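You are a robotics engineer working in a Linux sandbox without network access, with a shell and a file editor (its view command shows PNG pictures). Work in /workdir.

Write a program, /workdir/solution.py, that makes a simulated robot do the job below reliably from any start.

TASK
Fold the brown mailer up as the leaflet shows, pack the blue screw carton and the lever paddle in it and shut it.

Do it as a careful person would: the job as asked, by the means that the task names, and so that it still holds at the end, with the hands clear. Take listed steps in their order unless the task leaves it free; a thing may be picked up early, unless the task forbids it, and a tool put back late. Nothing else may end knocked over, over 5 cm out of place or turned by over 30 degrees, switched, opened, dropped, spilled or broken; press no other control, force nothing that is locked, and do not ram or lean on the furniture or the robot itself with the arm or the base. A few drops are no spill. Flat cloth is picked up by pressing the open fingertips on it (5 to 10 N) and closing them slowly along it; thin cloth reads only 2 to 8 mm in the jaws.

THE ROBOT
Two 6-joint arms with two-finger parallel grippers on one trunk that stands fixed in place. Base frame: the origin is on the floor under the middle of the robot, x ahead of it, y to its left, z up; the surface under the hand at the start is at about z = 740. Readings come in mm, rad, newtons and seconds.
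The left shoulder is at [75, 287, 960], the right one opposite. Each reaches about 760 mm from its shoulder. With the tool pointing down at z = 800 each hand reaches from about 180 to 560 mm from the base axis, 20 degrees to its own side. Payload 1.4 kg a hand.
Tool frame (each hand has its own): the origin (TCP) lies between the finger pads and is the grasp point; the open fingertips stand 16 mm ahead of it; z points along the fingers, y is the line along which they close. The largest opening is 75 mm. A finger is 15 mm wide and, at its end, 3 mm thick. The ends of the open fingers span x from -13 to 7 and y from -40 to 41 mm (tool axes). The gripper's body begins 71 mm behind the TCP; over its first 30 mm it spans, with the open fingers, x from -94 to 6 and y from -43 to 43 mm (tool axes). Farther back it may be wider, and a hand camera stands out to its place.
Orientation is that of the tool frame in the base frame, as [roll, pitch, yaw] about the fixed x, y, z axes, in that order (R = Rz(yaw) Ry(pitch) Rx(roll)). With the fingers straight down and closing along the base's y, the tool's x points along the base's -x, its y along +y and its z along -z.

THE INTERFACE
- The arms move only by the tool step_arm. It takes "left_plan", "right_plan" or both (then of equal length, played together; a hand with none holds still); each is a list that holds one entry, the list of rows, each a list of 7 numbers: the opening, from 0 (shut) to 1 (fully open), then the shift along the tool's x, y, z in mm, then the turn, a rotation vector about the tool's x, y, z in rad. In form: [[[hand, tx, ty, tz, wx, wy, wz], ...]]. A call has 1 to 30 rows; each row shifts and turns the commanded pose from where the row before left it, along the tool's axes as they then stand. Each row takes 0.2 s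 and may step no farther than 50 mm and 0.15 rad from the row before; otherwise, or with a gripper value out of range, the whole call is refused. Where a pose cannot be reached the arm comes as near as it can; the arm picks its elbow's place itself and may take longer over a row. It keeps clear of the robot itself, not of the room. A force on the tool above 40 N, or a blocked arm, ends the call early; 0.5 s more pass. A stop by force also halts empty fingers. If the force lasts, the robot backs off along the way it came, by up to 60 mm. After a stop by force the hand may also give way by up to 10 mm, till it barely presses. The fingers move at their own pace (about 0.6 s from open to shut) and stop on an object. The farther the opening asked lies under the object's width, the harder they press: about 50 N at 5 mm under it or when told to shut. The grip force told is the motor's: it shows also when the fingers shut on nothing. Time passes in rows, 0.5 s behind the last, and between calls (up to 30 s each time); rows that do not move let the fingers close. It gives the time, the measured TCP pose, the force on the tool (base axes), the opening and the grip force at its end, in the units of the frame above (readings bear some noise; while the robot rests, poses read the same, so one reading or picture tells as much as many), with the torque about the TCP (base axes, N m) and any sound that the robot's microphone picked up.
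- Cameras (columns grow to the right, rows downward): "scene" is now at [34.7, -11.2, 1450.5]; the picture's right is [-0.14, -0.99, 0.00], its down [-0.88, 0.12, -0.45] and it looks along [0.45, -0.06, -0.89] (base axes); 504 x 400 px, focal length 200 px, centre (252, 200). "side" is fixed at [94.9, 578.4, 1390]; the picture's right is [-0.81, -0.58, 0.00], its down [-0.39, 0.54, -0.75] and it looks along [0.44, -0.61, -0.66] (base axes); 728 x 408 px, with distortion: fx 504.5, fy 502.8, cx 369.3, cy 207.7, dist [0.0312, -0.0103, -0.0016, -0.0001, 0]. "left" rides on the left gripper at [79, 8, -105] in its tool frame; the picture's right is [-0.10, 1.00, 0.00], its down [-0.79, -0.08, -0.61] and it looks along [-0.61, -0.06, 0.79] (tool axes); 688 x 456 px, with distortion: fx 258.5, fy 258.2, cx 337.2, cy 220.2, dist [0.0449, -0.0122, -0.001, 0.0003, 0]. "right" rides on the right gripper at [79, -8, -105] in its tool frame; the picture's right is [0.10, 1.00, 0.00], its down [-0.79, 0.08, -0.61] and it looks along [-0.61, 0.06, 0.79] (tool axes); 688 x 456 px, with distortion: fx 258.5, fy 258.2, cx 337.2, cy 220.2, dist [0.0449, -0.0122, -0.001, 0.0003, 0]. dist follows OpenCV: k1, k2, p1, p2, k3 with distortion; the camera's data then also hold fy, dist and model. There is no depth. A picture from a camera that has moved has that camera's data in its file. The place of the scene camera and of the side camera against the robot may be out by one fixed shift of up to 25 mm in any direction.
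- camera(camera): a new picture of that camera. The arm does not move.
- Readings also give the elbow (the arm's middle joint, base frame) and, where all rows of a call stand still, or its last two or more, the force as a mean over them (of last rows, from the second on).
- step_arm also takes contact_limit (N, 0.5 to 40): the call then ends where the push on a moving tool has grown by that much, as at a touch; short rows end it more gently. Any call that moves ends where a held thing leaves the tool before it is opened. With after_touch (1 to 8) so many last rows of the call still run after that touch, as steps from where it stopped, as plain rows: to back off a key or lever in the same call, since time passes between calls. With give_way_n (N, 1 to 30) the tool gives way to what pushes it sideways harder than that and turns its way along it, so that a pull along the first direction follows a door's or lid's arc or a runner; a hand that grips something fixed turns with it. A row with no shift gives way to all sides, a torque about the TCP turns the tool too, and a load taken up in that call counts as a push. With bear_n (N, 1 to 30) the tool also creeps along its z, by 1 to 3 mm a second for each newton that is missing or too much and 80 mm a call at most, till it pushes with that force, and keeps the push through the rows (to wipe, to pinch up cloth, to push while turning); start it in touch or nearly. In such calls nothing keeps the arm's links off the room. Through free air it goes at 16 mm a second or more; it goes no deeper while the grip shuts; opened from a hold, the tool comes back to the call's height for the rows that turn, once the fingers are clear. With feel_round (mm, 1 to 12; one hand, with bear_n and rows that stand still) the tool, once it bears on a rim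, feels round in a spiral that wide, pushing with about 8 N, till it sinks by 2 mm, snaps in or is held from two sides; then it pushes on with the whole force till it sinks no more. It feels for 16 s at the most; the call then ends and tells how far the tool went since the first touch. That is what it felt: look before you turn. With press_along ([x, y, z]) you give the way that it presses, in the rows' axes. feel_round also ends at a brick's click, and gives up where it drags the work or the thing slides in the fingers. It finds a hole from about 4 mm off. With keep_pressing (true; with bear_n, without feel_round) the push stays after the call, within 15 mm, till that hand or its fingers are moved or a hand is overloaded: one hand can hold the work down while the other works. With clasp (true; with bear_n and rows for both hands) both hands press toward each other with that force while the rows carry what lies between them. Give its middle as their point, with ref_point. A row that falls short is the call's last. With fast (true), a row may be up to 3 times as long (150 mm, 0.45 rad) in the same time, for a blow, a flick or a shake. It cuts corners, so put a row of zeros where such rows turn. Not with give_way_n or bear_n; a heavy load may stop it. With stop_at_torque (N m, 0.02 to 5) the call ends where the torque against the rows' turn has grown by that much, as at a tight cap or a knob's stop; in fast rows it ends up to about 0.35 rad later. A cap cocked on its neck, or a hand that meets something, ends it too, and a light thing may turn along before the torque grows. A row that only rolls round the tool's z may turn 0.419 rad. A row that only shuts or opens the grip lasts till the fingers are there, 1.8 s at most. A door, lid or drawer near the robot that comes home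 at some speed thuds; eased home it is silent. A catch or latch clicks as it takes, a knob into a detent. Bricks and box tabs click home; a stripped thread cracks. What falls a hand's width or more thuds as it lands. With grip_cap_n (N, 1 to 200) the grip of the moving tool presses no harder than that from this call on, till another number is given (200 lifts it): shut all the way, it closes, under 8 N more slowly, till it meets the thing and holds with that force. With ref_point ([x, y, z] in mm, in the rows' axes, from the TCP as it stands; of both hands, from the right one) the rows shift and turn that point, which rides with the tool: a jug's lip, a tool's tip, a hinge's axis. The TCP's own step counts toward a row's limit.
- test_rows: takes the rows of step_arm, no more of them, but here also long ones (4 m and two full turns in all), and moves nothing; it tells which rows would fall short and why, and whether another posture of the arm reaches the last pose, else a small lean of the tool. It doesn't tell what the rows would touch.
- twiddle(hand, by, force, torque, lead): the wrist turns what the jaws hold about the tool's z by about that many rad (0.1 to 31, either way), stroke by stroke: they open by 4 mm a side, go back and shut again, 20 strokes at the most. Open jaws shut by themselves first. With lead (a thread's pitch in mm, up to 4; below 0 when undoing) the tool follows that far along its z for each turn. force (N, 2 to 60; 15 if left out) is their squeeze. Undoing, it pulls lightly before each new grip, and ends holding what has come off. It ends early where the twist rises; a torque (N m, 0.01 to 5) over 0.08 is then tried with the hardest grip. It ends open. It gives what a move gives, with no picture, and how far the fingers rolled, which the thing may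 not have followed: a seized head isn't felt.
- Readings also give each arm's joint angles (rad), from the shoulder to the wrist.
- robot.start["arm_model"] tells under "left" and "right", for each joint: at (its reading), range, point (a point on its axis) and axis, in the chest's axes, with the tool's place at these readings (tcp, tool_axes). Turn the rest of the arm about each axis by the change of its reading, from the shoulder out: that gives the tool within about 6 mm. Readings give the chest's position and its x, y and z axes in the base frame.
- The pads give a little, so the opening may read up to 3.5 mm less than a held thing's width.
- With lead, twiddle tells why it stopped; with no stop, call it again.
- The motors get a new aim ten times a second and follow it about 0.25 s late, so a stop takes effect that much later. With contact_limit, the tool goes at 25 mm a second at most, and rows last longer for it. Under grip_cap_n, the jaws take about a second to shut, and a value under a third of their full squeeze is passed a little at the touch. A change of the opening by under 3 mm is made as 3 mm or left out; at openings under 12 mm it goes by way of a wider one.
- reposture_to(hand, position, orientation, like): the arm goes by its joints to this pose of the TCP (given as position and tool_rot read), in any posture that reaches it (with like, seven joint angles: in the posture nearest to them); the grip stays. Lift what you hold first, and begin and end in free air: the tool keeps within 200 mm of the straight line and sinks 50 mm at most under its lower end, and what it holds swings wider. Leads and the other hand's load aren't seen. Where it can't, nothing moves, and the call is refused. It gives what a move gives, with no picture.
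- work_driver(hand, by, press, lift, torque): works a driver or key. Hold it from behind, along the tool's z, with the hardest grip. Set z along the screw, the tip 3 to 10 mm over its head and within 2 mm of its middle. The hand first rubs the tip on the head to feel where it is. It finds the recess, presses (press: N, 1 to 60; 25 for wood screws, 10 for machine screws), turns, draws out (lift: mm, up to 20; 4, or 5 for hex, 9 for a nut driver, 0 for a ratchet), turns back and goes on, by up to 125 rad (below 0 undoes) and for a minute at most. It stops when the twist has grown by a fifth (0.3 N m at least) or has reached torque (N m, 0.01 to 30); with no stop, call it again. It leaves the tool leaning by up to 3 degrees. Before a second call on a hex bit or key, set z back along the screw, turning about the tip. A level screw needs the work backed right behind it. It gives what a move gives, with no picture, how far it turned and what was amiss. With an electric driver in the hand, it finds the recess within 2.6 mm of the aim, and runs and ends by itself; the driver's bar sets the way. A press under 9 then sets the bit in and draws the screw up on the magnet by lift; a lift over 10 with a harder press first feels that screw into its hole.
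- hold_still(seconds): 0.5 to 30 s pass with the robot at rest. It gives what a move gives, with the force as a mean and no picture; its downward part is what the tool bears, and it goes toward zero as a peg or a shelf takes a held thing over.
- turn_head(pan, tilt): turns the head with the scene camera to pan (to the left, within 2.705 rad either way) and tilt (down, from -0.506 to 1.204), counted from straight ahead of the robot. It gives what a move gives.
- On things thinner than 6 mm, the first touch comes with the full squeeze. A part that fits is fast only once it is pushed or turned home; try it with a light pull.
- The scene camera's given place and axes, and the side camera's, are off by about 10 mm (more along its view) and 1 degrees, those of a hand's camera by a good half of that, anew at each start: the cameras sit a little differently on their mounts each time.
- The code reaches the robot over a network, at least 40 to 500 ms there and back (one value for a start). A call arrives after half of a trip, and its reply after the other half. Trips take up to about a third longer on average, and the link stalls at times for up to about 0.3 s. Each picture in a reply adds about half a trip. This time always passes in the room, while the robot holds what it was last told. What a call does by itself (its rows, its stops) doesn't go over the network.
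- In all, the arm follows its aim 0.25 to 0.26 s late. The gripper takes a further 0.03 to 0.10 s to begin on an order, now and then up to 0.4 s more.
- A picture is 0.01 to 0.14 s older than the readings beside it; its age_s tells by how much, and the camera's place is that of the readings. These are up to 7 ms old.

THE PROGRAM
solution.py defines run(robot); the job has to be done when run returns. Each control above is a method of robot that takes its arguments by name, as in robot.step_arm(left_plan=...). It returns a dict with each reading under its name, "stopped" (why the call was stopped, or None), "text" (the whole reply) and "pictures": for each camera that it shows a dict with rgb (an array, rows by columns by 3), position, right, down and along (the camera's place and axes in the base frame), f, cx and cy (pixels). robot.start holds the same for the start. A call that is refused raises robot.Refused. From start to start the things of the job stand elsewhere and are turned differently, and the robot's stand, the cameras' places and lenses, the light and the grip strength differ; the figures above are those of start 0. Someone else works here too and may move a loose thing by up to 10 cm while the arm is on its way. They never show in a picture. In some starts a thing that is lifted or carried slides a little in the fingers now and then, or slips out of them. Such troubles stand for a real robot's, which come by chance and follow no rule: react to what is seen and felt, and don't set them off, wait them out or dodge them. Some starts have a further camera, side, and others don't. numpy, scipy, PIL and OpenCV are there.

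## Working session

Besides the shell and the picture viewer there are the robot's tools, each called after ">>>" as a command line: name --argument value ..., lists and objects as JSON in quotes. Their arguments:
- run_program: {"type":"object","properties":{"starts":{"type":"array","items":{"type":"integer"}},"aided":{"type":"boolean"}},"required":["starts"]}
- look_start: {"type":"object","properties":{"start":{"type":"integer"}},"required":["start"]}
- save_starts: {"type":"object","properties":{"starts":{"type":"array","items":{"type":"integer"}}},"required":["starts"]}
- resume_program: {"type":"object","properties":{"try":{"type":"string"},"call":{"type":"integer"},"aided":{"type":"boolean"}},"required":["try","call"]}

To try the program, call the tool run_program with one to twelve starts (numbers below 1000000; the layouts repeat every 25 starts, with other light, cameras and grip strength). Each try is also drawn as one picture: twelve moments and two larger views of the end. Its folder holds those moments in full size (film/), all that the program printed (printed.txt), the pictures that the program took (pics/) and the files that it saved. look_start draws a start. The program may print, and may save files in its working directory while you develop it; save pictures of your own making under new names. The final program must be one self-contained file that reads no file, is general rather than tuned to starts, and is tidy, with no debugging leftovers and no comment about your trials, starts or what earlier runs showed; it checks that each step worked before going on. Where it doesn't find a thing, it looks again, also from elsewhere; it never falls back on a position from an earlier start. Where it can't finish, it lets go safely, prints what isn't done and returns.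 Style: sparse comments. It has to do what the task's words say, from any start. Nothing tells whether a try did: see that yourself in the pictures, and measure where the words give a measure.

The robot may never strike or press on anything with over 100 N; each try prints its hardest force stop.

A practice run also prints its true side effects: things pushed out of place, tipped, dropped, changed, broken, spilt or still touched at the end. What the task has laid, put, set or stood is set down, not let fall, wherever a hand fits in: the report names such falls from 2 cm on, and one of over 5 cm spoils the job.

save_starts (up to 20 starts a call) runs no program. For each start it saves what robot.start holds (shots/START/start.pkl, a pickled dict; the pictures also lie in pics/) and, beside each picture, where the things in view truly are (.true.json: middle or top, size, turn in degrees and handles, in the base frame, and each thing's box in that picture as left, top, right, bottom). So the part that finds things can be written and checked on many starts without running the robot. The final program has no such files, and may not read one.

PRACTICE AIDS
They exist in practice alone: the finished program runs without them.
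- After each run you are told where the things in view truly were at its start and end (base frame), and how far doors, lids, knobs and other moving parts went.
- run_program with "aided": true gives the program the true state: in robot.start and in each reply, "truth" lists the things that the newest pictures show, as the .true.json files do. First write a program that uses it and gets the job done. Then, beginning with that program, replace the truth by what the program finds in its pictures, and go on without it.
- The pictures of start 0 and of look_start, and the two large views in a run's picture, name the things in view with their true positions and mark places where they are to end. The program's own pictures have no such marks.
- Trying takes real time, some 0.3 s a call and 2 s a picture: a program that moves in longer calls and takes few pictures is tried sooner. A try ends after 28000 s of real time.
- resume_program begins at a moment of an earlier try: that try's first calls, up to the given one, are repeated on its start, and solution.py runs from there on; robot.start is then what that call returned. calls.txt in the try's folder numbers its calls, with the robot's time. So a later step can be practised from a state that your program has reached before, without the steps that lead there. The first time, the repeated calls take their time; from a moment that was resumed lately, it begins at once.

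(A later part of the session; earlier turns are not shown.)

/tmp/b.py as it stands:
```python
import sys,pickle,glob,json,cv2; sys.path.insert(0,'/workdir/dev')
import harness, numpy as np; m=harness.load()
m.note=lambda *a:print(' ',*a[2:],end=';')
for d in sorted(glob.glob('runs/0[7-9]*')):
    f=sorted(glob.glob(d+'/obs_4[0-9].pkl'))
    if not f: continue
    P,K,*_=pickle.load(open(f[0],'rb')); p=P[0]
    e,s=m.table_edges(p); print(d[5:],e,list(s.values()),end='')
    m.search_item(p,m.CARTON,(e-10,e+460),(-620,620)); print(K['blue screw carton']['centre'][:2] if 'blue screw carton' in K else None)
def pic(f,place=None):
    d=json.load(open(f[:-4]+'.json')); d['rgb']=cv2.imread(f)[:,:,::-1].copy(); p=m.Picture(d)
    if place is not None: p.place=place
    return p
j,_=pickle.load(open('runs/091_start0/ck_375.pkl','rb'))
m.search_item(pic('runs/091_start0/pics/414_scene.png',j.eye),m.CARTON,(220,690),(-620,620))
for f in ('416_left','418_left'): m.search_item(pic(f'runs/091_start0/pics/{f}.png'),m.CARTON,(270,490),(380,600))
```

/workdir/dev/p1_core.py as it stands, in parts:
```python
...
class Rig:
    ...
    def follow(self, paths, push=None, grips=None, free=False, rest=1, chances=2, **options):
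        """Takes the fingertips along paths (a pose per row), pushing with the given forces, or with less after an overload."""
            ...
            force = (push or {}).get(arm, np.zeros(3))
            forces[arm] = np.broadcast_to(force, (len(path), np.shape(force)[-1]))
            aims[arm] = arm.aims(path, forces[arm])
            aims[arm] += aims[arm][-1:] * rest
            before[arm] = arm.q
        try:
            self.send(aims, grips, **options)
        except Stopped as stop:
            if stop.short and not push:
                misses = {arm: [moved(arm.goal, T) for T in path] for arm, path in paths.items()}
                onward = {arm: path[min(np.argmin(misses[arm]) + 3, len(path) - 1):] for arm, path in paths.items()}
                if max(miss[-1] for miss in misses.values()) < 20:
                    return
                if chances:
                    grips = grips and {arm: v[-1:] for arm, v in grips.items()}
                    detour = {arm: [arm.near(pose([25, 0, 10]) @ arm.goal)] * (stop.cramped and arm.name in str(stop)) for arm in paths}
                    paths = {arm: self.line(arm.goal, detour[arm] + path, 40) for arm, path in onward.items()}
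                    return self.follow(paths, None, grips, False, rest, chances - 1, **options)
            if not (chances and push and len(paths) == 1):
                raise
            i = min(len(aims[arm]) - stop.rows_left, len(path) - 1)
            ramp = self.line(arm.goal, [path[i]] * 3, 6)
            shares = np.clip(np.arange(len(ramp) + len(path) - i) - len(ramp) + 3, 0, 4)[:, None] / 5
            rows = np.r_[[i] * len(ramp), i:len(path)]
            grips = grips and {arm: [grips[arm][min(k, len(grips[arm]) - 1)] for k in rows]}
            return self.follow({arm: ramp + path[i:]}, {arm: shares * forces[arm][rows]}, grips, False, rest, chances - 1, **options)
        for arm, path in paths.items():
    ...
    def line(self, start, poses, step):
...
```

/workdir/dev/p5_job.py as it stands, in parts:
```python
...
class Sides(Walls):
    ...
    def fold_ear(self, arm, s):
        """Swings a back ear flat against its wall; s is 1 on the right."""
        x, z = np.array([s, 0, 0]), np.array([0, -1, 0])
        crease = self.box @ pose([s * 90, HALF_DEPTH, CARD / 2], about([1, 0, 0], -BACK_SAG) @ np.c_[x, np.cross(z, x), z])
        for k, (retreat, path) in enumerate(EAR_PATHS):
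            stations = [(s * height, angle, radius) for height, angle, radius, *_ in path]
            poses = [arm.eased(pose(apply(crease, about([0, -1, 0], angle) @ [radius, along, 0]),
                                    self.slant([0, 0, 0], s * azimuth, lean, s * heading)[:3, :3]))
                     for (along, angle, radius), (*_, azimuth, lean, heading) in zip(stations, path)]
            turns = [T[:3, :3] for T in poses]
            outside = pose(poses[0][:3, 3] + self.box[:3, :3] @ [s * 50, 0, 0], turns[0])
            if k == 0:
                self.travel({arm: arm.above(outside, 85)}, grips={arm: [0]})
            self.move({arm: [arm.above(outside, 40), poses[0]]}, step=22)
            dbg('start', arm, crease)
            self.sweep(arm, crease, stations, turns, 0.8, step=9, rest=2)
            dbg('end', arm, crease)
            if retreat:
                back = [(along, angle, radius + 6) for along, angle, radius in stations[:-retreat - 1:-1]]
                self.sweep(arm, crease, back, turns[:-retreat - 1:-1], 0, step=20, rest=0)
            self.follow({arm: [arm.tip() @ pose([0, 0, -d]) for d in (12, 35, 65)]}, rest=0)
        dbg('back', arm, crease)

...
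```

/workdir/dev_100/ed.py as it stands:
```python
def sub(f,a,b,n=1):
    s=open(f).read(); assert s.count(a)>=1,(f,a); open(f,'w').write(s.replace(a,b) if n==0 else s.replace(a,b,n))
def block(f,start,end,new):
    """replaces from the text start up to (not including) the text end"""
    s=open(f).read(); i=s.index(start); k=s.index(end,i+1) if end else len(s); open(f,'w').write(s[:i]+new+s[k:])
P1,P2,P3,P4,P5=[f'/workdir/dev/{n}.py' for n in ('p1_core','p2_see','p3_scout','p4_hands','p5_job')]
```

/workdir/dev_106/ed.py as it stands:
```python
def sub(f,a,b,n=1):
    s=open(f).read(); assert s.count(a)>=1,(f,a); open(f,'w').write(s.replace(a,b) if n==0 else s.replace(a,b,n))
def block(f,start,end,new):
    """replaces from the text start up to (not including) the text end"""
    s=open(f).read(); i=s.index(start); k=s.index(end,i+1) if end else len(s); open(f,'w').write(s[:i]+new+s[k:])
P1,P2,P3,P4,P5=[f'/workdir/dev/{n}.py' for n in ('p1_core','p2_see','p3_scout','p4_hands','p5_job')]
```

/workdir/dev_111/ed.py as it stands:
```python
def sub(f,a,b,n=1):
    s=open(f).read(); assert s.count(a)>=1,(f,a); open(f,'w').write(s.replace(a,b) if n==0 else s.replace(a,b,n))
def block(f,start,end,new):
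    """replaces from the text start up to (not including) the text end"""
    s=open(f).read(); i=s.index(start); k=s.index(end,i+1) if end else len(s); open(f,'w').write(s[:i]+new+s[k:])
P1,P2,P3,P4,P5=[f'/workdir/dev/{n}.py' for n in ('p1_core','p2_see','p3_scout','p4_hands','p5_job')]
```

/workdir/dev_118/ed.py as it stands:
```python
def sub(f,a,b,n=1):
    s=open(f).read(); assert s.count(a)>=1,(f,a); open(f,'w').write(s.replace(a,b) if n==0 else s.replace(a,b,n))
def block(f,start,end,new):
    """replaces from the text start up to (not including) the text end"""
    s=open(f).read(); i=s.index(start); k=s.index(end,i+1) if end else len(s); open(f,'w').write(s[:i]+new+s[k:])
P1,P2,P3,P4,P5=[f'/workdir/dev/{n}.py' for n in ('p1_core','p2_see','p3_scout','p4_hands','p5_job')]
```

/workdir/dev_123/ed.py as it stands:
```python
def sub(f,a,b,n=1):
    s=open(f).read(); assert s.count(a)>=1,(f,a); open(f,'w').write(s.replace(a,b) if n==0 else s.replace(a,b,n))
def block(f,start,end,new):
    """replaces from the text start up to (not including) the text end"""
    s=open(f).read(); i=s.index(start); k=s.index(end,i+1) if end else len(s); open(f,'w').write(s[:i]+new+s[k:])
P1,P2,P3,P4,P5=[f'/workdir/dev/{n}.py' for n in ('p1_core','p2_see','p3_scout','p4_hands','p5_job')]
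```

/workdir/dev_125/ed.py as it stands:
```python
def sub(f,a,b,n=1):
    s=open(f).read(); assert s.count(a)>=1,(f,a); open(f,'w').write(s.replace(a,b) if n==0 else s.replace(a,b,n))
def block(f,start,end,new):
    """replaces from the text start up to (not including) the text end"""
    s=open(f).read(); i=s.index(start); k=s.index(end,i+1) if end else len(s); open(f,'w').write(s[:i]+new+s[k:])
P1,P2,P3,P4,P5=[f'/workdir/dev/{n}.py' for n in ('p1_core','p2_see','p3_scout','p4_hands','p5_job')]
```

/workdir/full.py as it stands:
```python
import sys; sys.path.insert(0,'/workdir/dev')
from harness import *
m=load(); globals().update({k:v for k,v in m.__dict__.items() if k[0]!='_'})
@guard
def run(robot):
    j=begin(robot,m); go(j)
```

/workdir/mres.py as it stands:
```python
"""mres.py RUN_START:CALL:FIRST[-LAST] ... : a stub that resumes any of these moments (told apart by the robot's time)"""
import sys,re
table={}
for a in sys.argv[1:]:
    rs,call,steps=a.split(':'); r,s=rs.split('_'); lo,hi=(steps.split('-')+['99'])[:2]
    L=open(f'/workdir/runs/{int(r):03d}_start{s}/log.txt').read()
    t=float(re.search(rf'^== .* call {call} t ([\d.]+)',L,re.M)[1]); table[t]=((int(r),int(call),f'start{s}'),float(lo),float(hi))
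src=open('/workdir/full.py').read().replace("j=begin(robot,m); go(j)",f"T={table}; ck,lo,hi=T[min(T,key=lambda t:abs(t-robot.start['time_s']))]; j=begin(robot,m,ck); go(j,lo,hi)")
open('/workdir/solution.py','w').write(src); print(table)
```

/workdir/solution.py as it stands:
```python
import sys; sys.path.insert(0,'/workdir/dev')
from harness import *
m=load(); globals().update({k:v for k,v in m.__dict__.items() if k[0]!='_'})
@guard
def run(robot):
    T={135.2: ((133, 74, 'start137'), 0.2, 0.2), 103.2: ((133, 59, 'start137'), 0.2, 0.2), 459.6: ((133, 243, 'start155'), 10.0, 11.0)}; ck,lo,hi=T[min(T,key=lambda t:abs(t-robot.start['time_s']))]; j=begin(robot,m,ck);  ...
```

```bash
cd /workdir/dev; python - <<'E'
from ed import *
sub(P5,'''poses[0]]}, step=22)''','''poses[0]]}, step=22 if k else 11)''')
sub(P1,'''            if stop.short and not push:
''','''            if not push:  # out of reach, or the joints' friction has read as a force
''')
sub(P1,'''                if max(miss[-1] for miss in misses.values()) < 20:
                    return
''','''                if stop.short and max(miss[-1] for miss in misses.values()) < 20:
                    return
''')
sub(P1,'''                    paths = {arm: self.line(arm.goal, detour[arm] + path, 40) for arm, path in onward.items()}
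                    return self.follow(paths, None, grips, False, rest, chances - 1, **options)
''','''                    paths = {arm: self.line(arm.goal, detour[arm] + path, 40 if stop.short else 10) for arm, path in onward.items()}
                    return self.follow(paths, None, grips, False, rest, (chances - 1) * stop.short, **options)
''')
E
cd ..; grep -h -A3 "STOPPED.*force on\|STOPPED.*blocked" runs/1[123]*/log.txt | grep -B1 -A1 "^FAILED" | cut -c1-250 | head -40;  grep -h "STOPPED" runs/1[23]*/log.txt | grep -v "left the tool" | cut -c1-200 | wc -l
```

```text
  [ 545 STOPPED stopped in row 20 (left hand): the force on the tool passed its limit  forces before [0.9, -1.5, -4.4] [6.7, -3.9, 2.8] after [-22.7, -4.9, 12.9] [-0.5, 1.3, -5.7] ]
FAILED shut the lid stopped in row 20 (left hand): the force on the tool passed its limit at 56 N (the readings are from after the stop); the commanded pose is now the measured one
#552 obs err [0.  1.2] -0.3 moved [0.1 0. ] -0.1 share 96 tuck flap:64/65 lid:30/28 | lid=28
--
  [ 554 STOPPED stopped in row 18 (left hand): the force on the tool passed its limit  forces before [4.0, 1.1, 2.9] [-7.1, 4.6, -4.9] after [12.3, 3.7, -1.0] [-2.8, 0.9, -3.0] ]
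FAILED shut the lid stopped in row 18 (left hand): the force on the tool passed its limit at 40 N (the readings are from after the stop); the commanded pose is now the measured one
#561 obs err [0.  1.2] -0.3 moved [ 0.1 -0. ] 0.1 share 97 tuck flap:64/65 lid:30/28 | 
--
  [ 563 STOPPED stopped in row 18 (left hand): the force on the tool passed its limit  forces before [6.4, 2.5, 3.2] [-6.8, 4.5, -4.6] after [13.5, 2.8, -0.5] [-1.4, -0.8, -2.0] ]
FAILED shut the lid stopped in row 18 (left hand): the force on the tool passed its limit at 40 N (the readings are from after the stop); the commanded pose is now the measured one
#570 obs err [0.  1.3] -0.3 moved [0. 0.] -0.0 share 96 tuck flap:64/65 lid:30/28 | 
--
  [ 572 STOPPED stopped in row 21 (left hand): the force on the tool passed its limit  forces before [5.8, 2.3, 2.9] [-8.1, 4.7, -4.0] after [7.7, 3.1, 0.5] [0.5, 0.0, -1.7] ]
FAILED shut the lid stopped in row 21 (left hand): the force on the tool passed its limit at 45 N (the readings are from after the stop); the commanded pose is now the measured one
#579 obs err [-0.1  1.2] -0.3 moved [-0.  -0.1] -0.0 share 96 tuck flap:64/65 lid:30/28 | 
--
#237 pinched front ear | box 2 -2 -2 | front=85 Rfe=77 | tip 84 -7 52 off -1 10 10 F -14 16 -4 o0 g33
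FAILED fold the right ears the jaws missed the front ear
--
--
  [ 219 STOPPED stopped in row 7 (right hand): the force on the tool passed its limit  forces before [1.7, -2.2, 20.1] [-15.3, 1.5, 2.5] after [0.8, 0.9, 2.6] [12.1, 0.8, -1.7] ]
FAILED fold the right ears stopped in row 7 (right hand): the force on the tool passed its limit at 40 N (the readings are from after the stop); the commanded pose is now the measured one
#230 obs err [-0.2  0.2] 0.6 moved [-11.6   9.8] 6.0 share 86 back:73/72 lid:-19/-18 Rfe:-29/-31 Lfe:82/82 Rbe:-7/-10 tuck flap:12/22 Lbe:87/86 front:77/83 | back=72 lid=-18
--
  [ 219 STOPPED stopped in row 7 (right hand): the force on the tool passed its limit  forces before [0.0, -1.0, 19.5] [-12.6, 0.9, 1.0] after [-0.8, 1.2, 3.9] [-1.6, 1.1, 0.3] ]
FAILED fold the right ears stopped in row 7 (right hand): the force on the tool passed its limit at 40 N (the readings are from after the stop); the commanded pose is now the measured one
#230 obs err [0.1 0.1] 0.5 moved [-4.2 -0.9] -1.8 share 89 back:85/83 tuck flap:28/22 Lfe:82/82 front:84/85 Rfe:-37/-37 Rbe:-14/-16 lid:-26/-21 Lbe:93/91 | back=83
34
```

```bash
cd /workdir; python mres.py 131_150:209:9-9 133_152:209:9-9
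```

```text
{410.5: ((131, 209, 'start150'), 9.0, 9.0), 440.4: ((133, 209, 'start152'), 9.0, 9.0)}
```

>>> resume_program --try "131_start150" --call 209 --aided true

```text
start 150: the program ran to its end; ended at 483 s after 34 calls; force stops 0; side effects: none; picture: runs/138_start150/film.png
truly, at the start (base frame, mm): brown mailer middle [409.0, -14.0, 741.0], turned -60.0 degrees; blue screw carton middle [405.0, 286.0, 750.0], turned 154.0 degrees; brown mailer inside top [412.0, -12.0, 743.0], turned -60.0 degrees; lever paddle middle [398.0, -335.0, 748.0], turned -112.0 degrees; brown mailer left wall top middle [329.0, 127.0, 741.0], turned to 0.0 degrees (shut 90.0, open 0.0); brown mailer left outer wall middle [346.0, 95.0, 741.0], turned to -0.0 degrees (shut 90.0, open 0.0); brown mailer left inner wall middle [311.0, 157.0, 741.0], turned to 0.0 degrees (shut 90.0, open 0.0); brown mailer left front ear middle [276.0, 43.0, 741.0], turned to -0.0 degrees (shut 90.0, open 0.0); brown mailer left back ear middle [428.0, 129.0, 741.0], turned to 0.0 degrees (shut 90.0, open 0.0); brown mailer front wall middle [332.0, -58.0, 741.0], turned to 0.0 degrees (shut 90.0, open 0.0); brown mailer right front ear middle [390.0, -157.0, 741.0], turned to -0.0 degrees (shut 90.0, open 0.0); brown mailer back wall middle [486.0, 30.0, 741.0], turned to -0.0 degrees (shut 90.0, open 0.0); brown mailer left lid wing middle [510.0, 166.0, 741.0], turned to 0.0 degrees (shut 90.0, open 0.0); brown mailer right outer wall middle [471.0, -123.0, 741.0], turned to -0.0 degrees (shut 90.0, open 0.0); brown mailer right wall top middle [489.0, -155.0, 741.0], turned to 0.0 degrees (shut 90.0, open 0.0); brown mailer lid middle [562.0, 73.0, 741.0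], turned to -0.0 degrees (shut 90.0, open 0.0)
truly, at the end (base frame, mm): brown mailer middle [411.0, 8.0, 741.0], turned -90.0 degrees; blue screw carton middle [392.0, 453.0, 750.0], turned 179.0 degrees; brown mailer inside top [415.0, 8.0, 743.0], turned -90.0 degrees; lever paddle middle [408.0, -455.0, 748.0], turned -180.0 degrees; brown mailer right inner wall middle [410.0, -189.0, 742.0], turned to -0.0 degrees (shut 90.0, open 0.0); brown mailer left inner wall middle [411.0, 205.0, 742.0], turned to -0.0 degrees (shut 90.0, open 0.0); brown mailer left wall top middle [411.0, 170.0, 742.0], turned to -0.0 degrees (shut 90.0, open 0.0); brown mailer right wall top middle [410.0, -154.0, 742.0], turned to -0.0 degrees (shut 90.0, open 0.0); brown mailer left front ear middle [377.0, 102.0, 775.0], turned to 81.7 degrees (shut 90.0, open 0.0); brown mailer left outer wall middle [411.0, 134.0, 742.0], turned to 0.0 degrees (shut 90.0, open 0.0); brown mailer right outer wall middle [410.0, -118.0, 742.0], turned to 0.4 degrees (shut 90.0, open 0.0); brown mailer right front ear middle [376.0, -85.0, 775.0], turned to 83.0 degrees (shut 90.0, open 0.0); brown mailer right back ear middle [457.0, -84.0, 780.0], turned to 84.4 degrees (shut 90.0, open 0.0); brown mailer left back ear middle [458.0, 100.0, 780.0], turned to 86.2 degrees (shut 90.0, open 0.0); brown mailer right lid wing middle [532.0, -98.0, 840.0], turned to 0.2 degrees (shut 90.0, open 0.0); brown mailer left lid wing middle [533.0, 114.0, 840.0], turned to 0.2 degrees (shut 90.0, open 0.0)
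truly, parts that move: brown mailer left wall top turns from 90 (shut) to 0 (open) degrees: 0 at the start, 0 to 0 on the way, -0 at the end; brown mailer left outer wall turns from 90 (shut) to 0 (open) degrees: -0 at the start, -0 to 0.4 on the way, 0 at the end; brown mailer left inner wall turns from 90 (shut) to 0 (open) degrees: 0 at the start, 0 to 0 on the way, -0 at the end; brown mailer left front ear turns from 90 (shut) to 0 (open) degrees: -0 at the start, -66 to 154.4 on the way, 81.7 at the end; brown mailer left back ear turns from 90 (shut) to 0 (open) degrees: 0 at the start, -26.3 to 165.5 on the way, 86.2 at the end; brown mailer front wall turns from 90 (shut) to 0 (open) degrees: 0 at the start, 0 to 157.4 on the way, 85.5 at the end; brown mailer right front ear turns from 90 (shut) to 0 (open) degrees: -0 at the start, -59.9 to 155.9 on the way, 83 at the end; brown mailer back wall turns from 90 (shut) to 0 (open) degrees: -0 at the start, -0 to 146 on the way, 65.4 at the end
```

>>> resume_program --try "133_start152" --call 209 --aided true

```text
start 152: the program ran to its end; ended at 518 s after 34 calls; force stops 2, the hardest at 40 N; side effects: none; picture: runs/139_start152/film.png
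truly, at the start (base frame, mm): brown mailer middle [396.0, -123.0, 741.0], turned -104.0 degrees; blue screw carton middle [472.0, 226.0, 750.0], turned 32.0 degrees; brown mailer inside top [400.0, -124.0, 743.0], turned -104.0 degrees; lever paddle middle [532.0, -405.0, 748.0], turned -69.0 degrees; brown mailer right inner wall middle [348.0, -314.0, 741.0], turned to 0.0 degrees (shut 90.0, open 0.0); brown mailer right wall top middle [356.0, -280.0, 741.0], turned to 0.0 degrees (shut 90.0, open 0.0); brown mailer right outer wall middle [365.0, -245.0, 741.0], turned to -0.0 degrees (shut 90.0, open 0.0); brown mailer right front ear middle [283.0, -213.0, 741.0], turned to -0.0 degrees (shut 90.0, open 0.0); brown mailer right back ear middle [453.0, -256.0, 741.0], turned to 0.0 degrees (shut 90.0, open 0.0); brown mailer left inner wall middle [444.0, 68.0, 741.0], turned to 0.0 degrees (shut 90.0, open 0.0)
truly, at the end (base frame, mm): brown mailer middle [402.0, 0.0, 741.0], turned -92.0 degrees; blue screw carton middle [389.0, 451.0, 750.0], turned -2.0 degrees; brown mailer inside top [406.0, 0.0, 743.0], turned -92.0 degrees; lever paddle middle [532.0, -405.0, 748.0], turned -69.0 degrees; brown mailer right inner wall middle [397.0, -197.0, 742.0], turned to -0.0 degrees (shut 90.0, open 0.0); brown mailer left inner wall middle [408.0, 198.0, 742.0], turned to -0.0 degrees (shut 90.0, open 0.0); brown mailer right wall top middle [398.0, -161.0, 742.0], turned to -0.0 degrees (shut 90.0, open 0.0); brown mailer left wall top middle [407.0, 162.0, 742.0], turned to -0.0 degrees (shut 90.0, open 0.0); brown mailer right outer wall middle [399.0, -125.0, 742.0], turned to 0.0 degrees (shut 90.0, open 0.0); brown mailer left front ear middle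 [372.0, 95.0, 774.0], turned to 82.3 degrees (shut 90.0, open 0.0); brown mailer left outer wall middle [406.0, 126.0, 742.0], turned to 0.2 degrees (shut 90.0, open 0.0); brown mailer right front ear middle [367.0, -92.0, 774.0], turned to 83.1 degrees (shut 90.0, open 0.0); brown mailer right lid wing middle [521.0, -109.0, 839.0], turned to 0.4 degrees (shut 90.0, open 0.0); brown mailer right back ear middle [446.0, -91.0, 780.0], turned to 88.9 degrees (shut 90.0, open 0.0); brown mailer left back ear middle [451.0, 89.0, 780.0], turned to 91.1 degrees (shut 90.0, open 0.0)
truly, parts that move: brown mailer right inner wall turns from 90 (shut) to 0 (open) degrees: 0 at the start, 0 to 0 on the way, -0 at the end; brown mailer right wall top turns from 90 (shut) to 0 (open) degrees: 0 at the start, 0 to 0 on the way, -0 at the end; brown mailer right outer wall turns from 90 (shut) to 0 (open) degrees: -0 at the start, -0 to 0.7 on the way, 0 at the end; brown mailer right front ear turns from 90 (shut) to 0 (open) degrees: -0 at the start, -70.2 to 154.8 on the way, 83.1 at the end; brown mailer right back ear turns from 90 (shut) to 0 (open) degrees: 0 at the start, -33.7 to 168.9 on the way, 88.9 at the end; brown mailer left inner wall turns from 90 (shut) to 0 (open) degrees: 0 at the start, 0 to 0 on the way, -0 at the end; brown mailer right lid wing turns from 90 (shut) to 0 (open) degrees: 0 at the start, 0 to 0.4 on the way, 0.4 at the end; brown mailer front wall turns from 90 (shut) to 0 (open) degrees: 0 at the start, 0 to 158.7 on the way, 87.8 at the end
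```

```bash
cd /workdir; for r in 138 139; do cut -c1-200 runs/${r}_*/log.txt; done
```

```text
STEP 9
== fold the right ears call 209 t 410.6
#217 obs err [0.6 0.6] 0.6 moved [-0.1  0.3] -0.1 share 74 back:63/62 lid:-18/-20 | back=62 front=83 Lbe=86 Lfe=82 lid=-20 Rbe=-10 Rfe=-31
#219 start | box -1 -1 -1 |  | tip 38 15 -56 off 12 0 3 F -3 2 -47 o0 g38
#220 end | box -1 -1 -1 | back=76 Rbe=81 | tip 8 19 32 off 2 -8 7 F -5 5 6 o0 g38
#222 start | box -1 -1 -1 | Rbe=40 | tip 58 23 8 off 2 -5 2 F -4 -6 -2 o0 g38
#223 end | box -1 -1 -1 | back=65 Rbe=162 | tip -27 18 9 off -0 3 -2 F -10 -3 -14 o0 g39
#225 back | box -1 -1 -1 | Rbe=84 | tip 53 66 45 off 2 2 -5 F 3 3 12 o0 g38
#226 obs err [0.4 0.5] 0.5 moved [-0.2 -0.2] -0.0 share 78 back:65/65 Rbe:85/84 | 
#229 start | box -0 -0 -1 |  | tip 120 -78 41 off 2 -1 -1 F 2 -0 6 o54 g0
#230 caught | box -0 -1 -1 | front=85 Rfe=9 | tip 128 -59 40 off 2 -4 -2 F -1 15 -3 o4 g1
#231 turned | box -0 -1 -1 | front=81 Rfe=156 | tip 49 -49 40 off -1 -0 -4 F 8 -10 8 o5 g6
  [ 232 STOPPED stopped in row 4 (right hand): the held thing left the tool; the comma forces before [1.6, -1.5, 19.3] [8.1, 5.8, -0.6] after [-0.2, 1.0, 4.5] [0.9, 1.6, -1.0] ]
#238 pinched front ear | box -0 -1 -1 | front=86 Rfe=97 | tip 85 -18 41 off -1 -2 -1 F -5 10 -3 o2 g17
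#243 obs err [0.3 0.2] 0.1 moved [-0.1 -1.3] -0.4 share 87 back:66/65 lid:-18/-20 Rbe:85/84 | Rfe=83
END 9@482 84 83 65 86
== end call 243 t 482.4
real s 55.3 {'step_arm': array([30., 51., 71.]), 'camera': array([3., 1., 0.]), 'reposture_to': array([1., 1., 1.])}
STEP 9
== fold the right ears call 209 t 440.6
#217 obs err [0.3 0. ] 0.3 moved [0.  0.3] -0.1 share 73 back:72/71 lid:-23/-22 | back=71 front=85 Lbe=91 Lfe=82 lid=-22 Rbe=-16 Rfe=-37 tuck flap=22
#219 start | box -0 -0 -0 |  | tip 39 15 -53 off 13 0 5 F -5 -4 -21 o0 g11
#220 end | box -0 -0 -0 | back=75 Rbe=80 | tip 9 15 30 off 3 -12 5 F -5 7 16 o0 g11
#222 start | box -0 -0 -0 | Rbe=40 | tip 60 17 12 off 4 -11 6 F -4 -4 -4 o0 g11
#223 end | box -0 -0 -0 | back=66 Rbe=169 | tip -29 19 6 off -2 4 -5 F -9 -1 -10 o0 g11
#225 back | box -0 -0 -0 | Rbe=89 | tip 56 66 44 off 4 0 -4 F 3 3 10 o0 g11
#226 obs err [ 0.2 -0.1] 0.2 moved [-0.1 -0.1] -0.1 share 74 back:68/66 Rbe:91/89 | 
#229 start | box -0 0 -0 |  | tip 119 -78 40 off 1 -2 -2 F 1 3 8 o54 g0
#230 caught | box 1 -3 -2 | Rfe=9 | tip 134 -58 38 off 7 -3 -4 F -2 14 -2 o4 g0
#231 turned | box 1 -3 -2 | front=81 Rfe=155 | tip 49 -50 39 off -1 -2 -4 F 9 -9 9 o6 g7
  [ 232 STOPPED stopped in row 5 (right hand): the held thing left the tool; the comma forces before [-1.0, 0.4, 21.6] [6.0, 5.8, -0.4] after [-0.5, 1.2, 2.6] [-0.7, -0.3, -0.1] ]
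#238 pinched front ear | box 1 -3 -2 | front=88 Rfe=97 | tip 84 -14 43 off -2 2 0 F -6 9 -2 o2 g16
#243 obs err [-0.5 -0.1] 0.6 moved [ 0.3 -4. ] -1.6 share 89 back:67/66 lid:-22/-22 Rbe:90/89 | Rfe=83
END 9@518 89 83 66 88
== end call 243 t 517.5
real s 66.1 {'step_arm': array([30., 61., 76.]), 'camera': array([3., 2., 0.]), 'reposture_to': array([1., 1., 1.])}
```

```bash
cd /workdir; cp full.py solution.py; cat b.py
```

```text
"""b.py [N] : brief logs of the last N runs;  b.py RUN_START STEP[-STEP] [width]: that step's log"""
import sys,glob,os,re,shutil
a=sys.argv[1:]
if a and '_' in a[0]:
    r,s=a[0].split('_'); L=open(f'/workdir/runs/{int(r):03d}_start{s}/log.txt').read().split('\n'); lo,hi=(a[1].split('-')*2)[:2]; k=-1
    for l in L:
        if l.startswith('STEP'): k=float(l.split()[1])
        if float(lo)<=k<=float(hi) and not re.match('STEP|search|lift |real',l): print(l.replace('STOPPED stopped in','STOP').replace('wall top','rim').replace('the held thing left the tool','HELD')[:int(a[2]) if a[2:] else 135])
else:
  for d in sorted(glob.glob('/workdir/runs/*'),key=os.path.getmtime)[-int(a[0] if a else 2):]:
    out=[]; tries=0; f=0
    L=open(d+'/log.txt').read().split('\n')
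    for i,l in enumerate(L):
        if l.startswith('STEP'): tries=f=0
        if l.startswith('==') and not l.startswith('== end'): tries+=1
        if 'STOPPED' in l and 'left the tool' not in l: f+=1
        if l.startswith('END'): (tries>1 or f or ' ' in l[4:] or l[4:6] in ('12','13')) and out.append('['+l[4:]+(f' x{tries}' if tries>1 else '')+(f' F{f}' if f else '')+']')
        if l.startswith(('FAILED','ABORT')): out.append('\n  '+l[:150]+'\n')
        if re.match(r'[\w.]*(Error|Failed|Refused|Overload)\b',l): out.append('\n  '+'\n  '.join(x.strip()[:150] for x in L[i-3:i+1])+'\n')
    print(d.split('/')[-1],' '.join(out))
  os.system('date')
```

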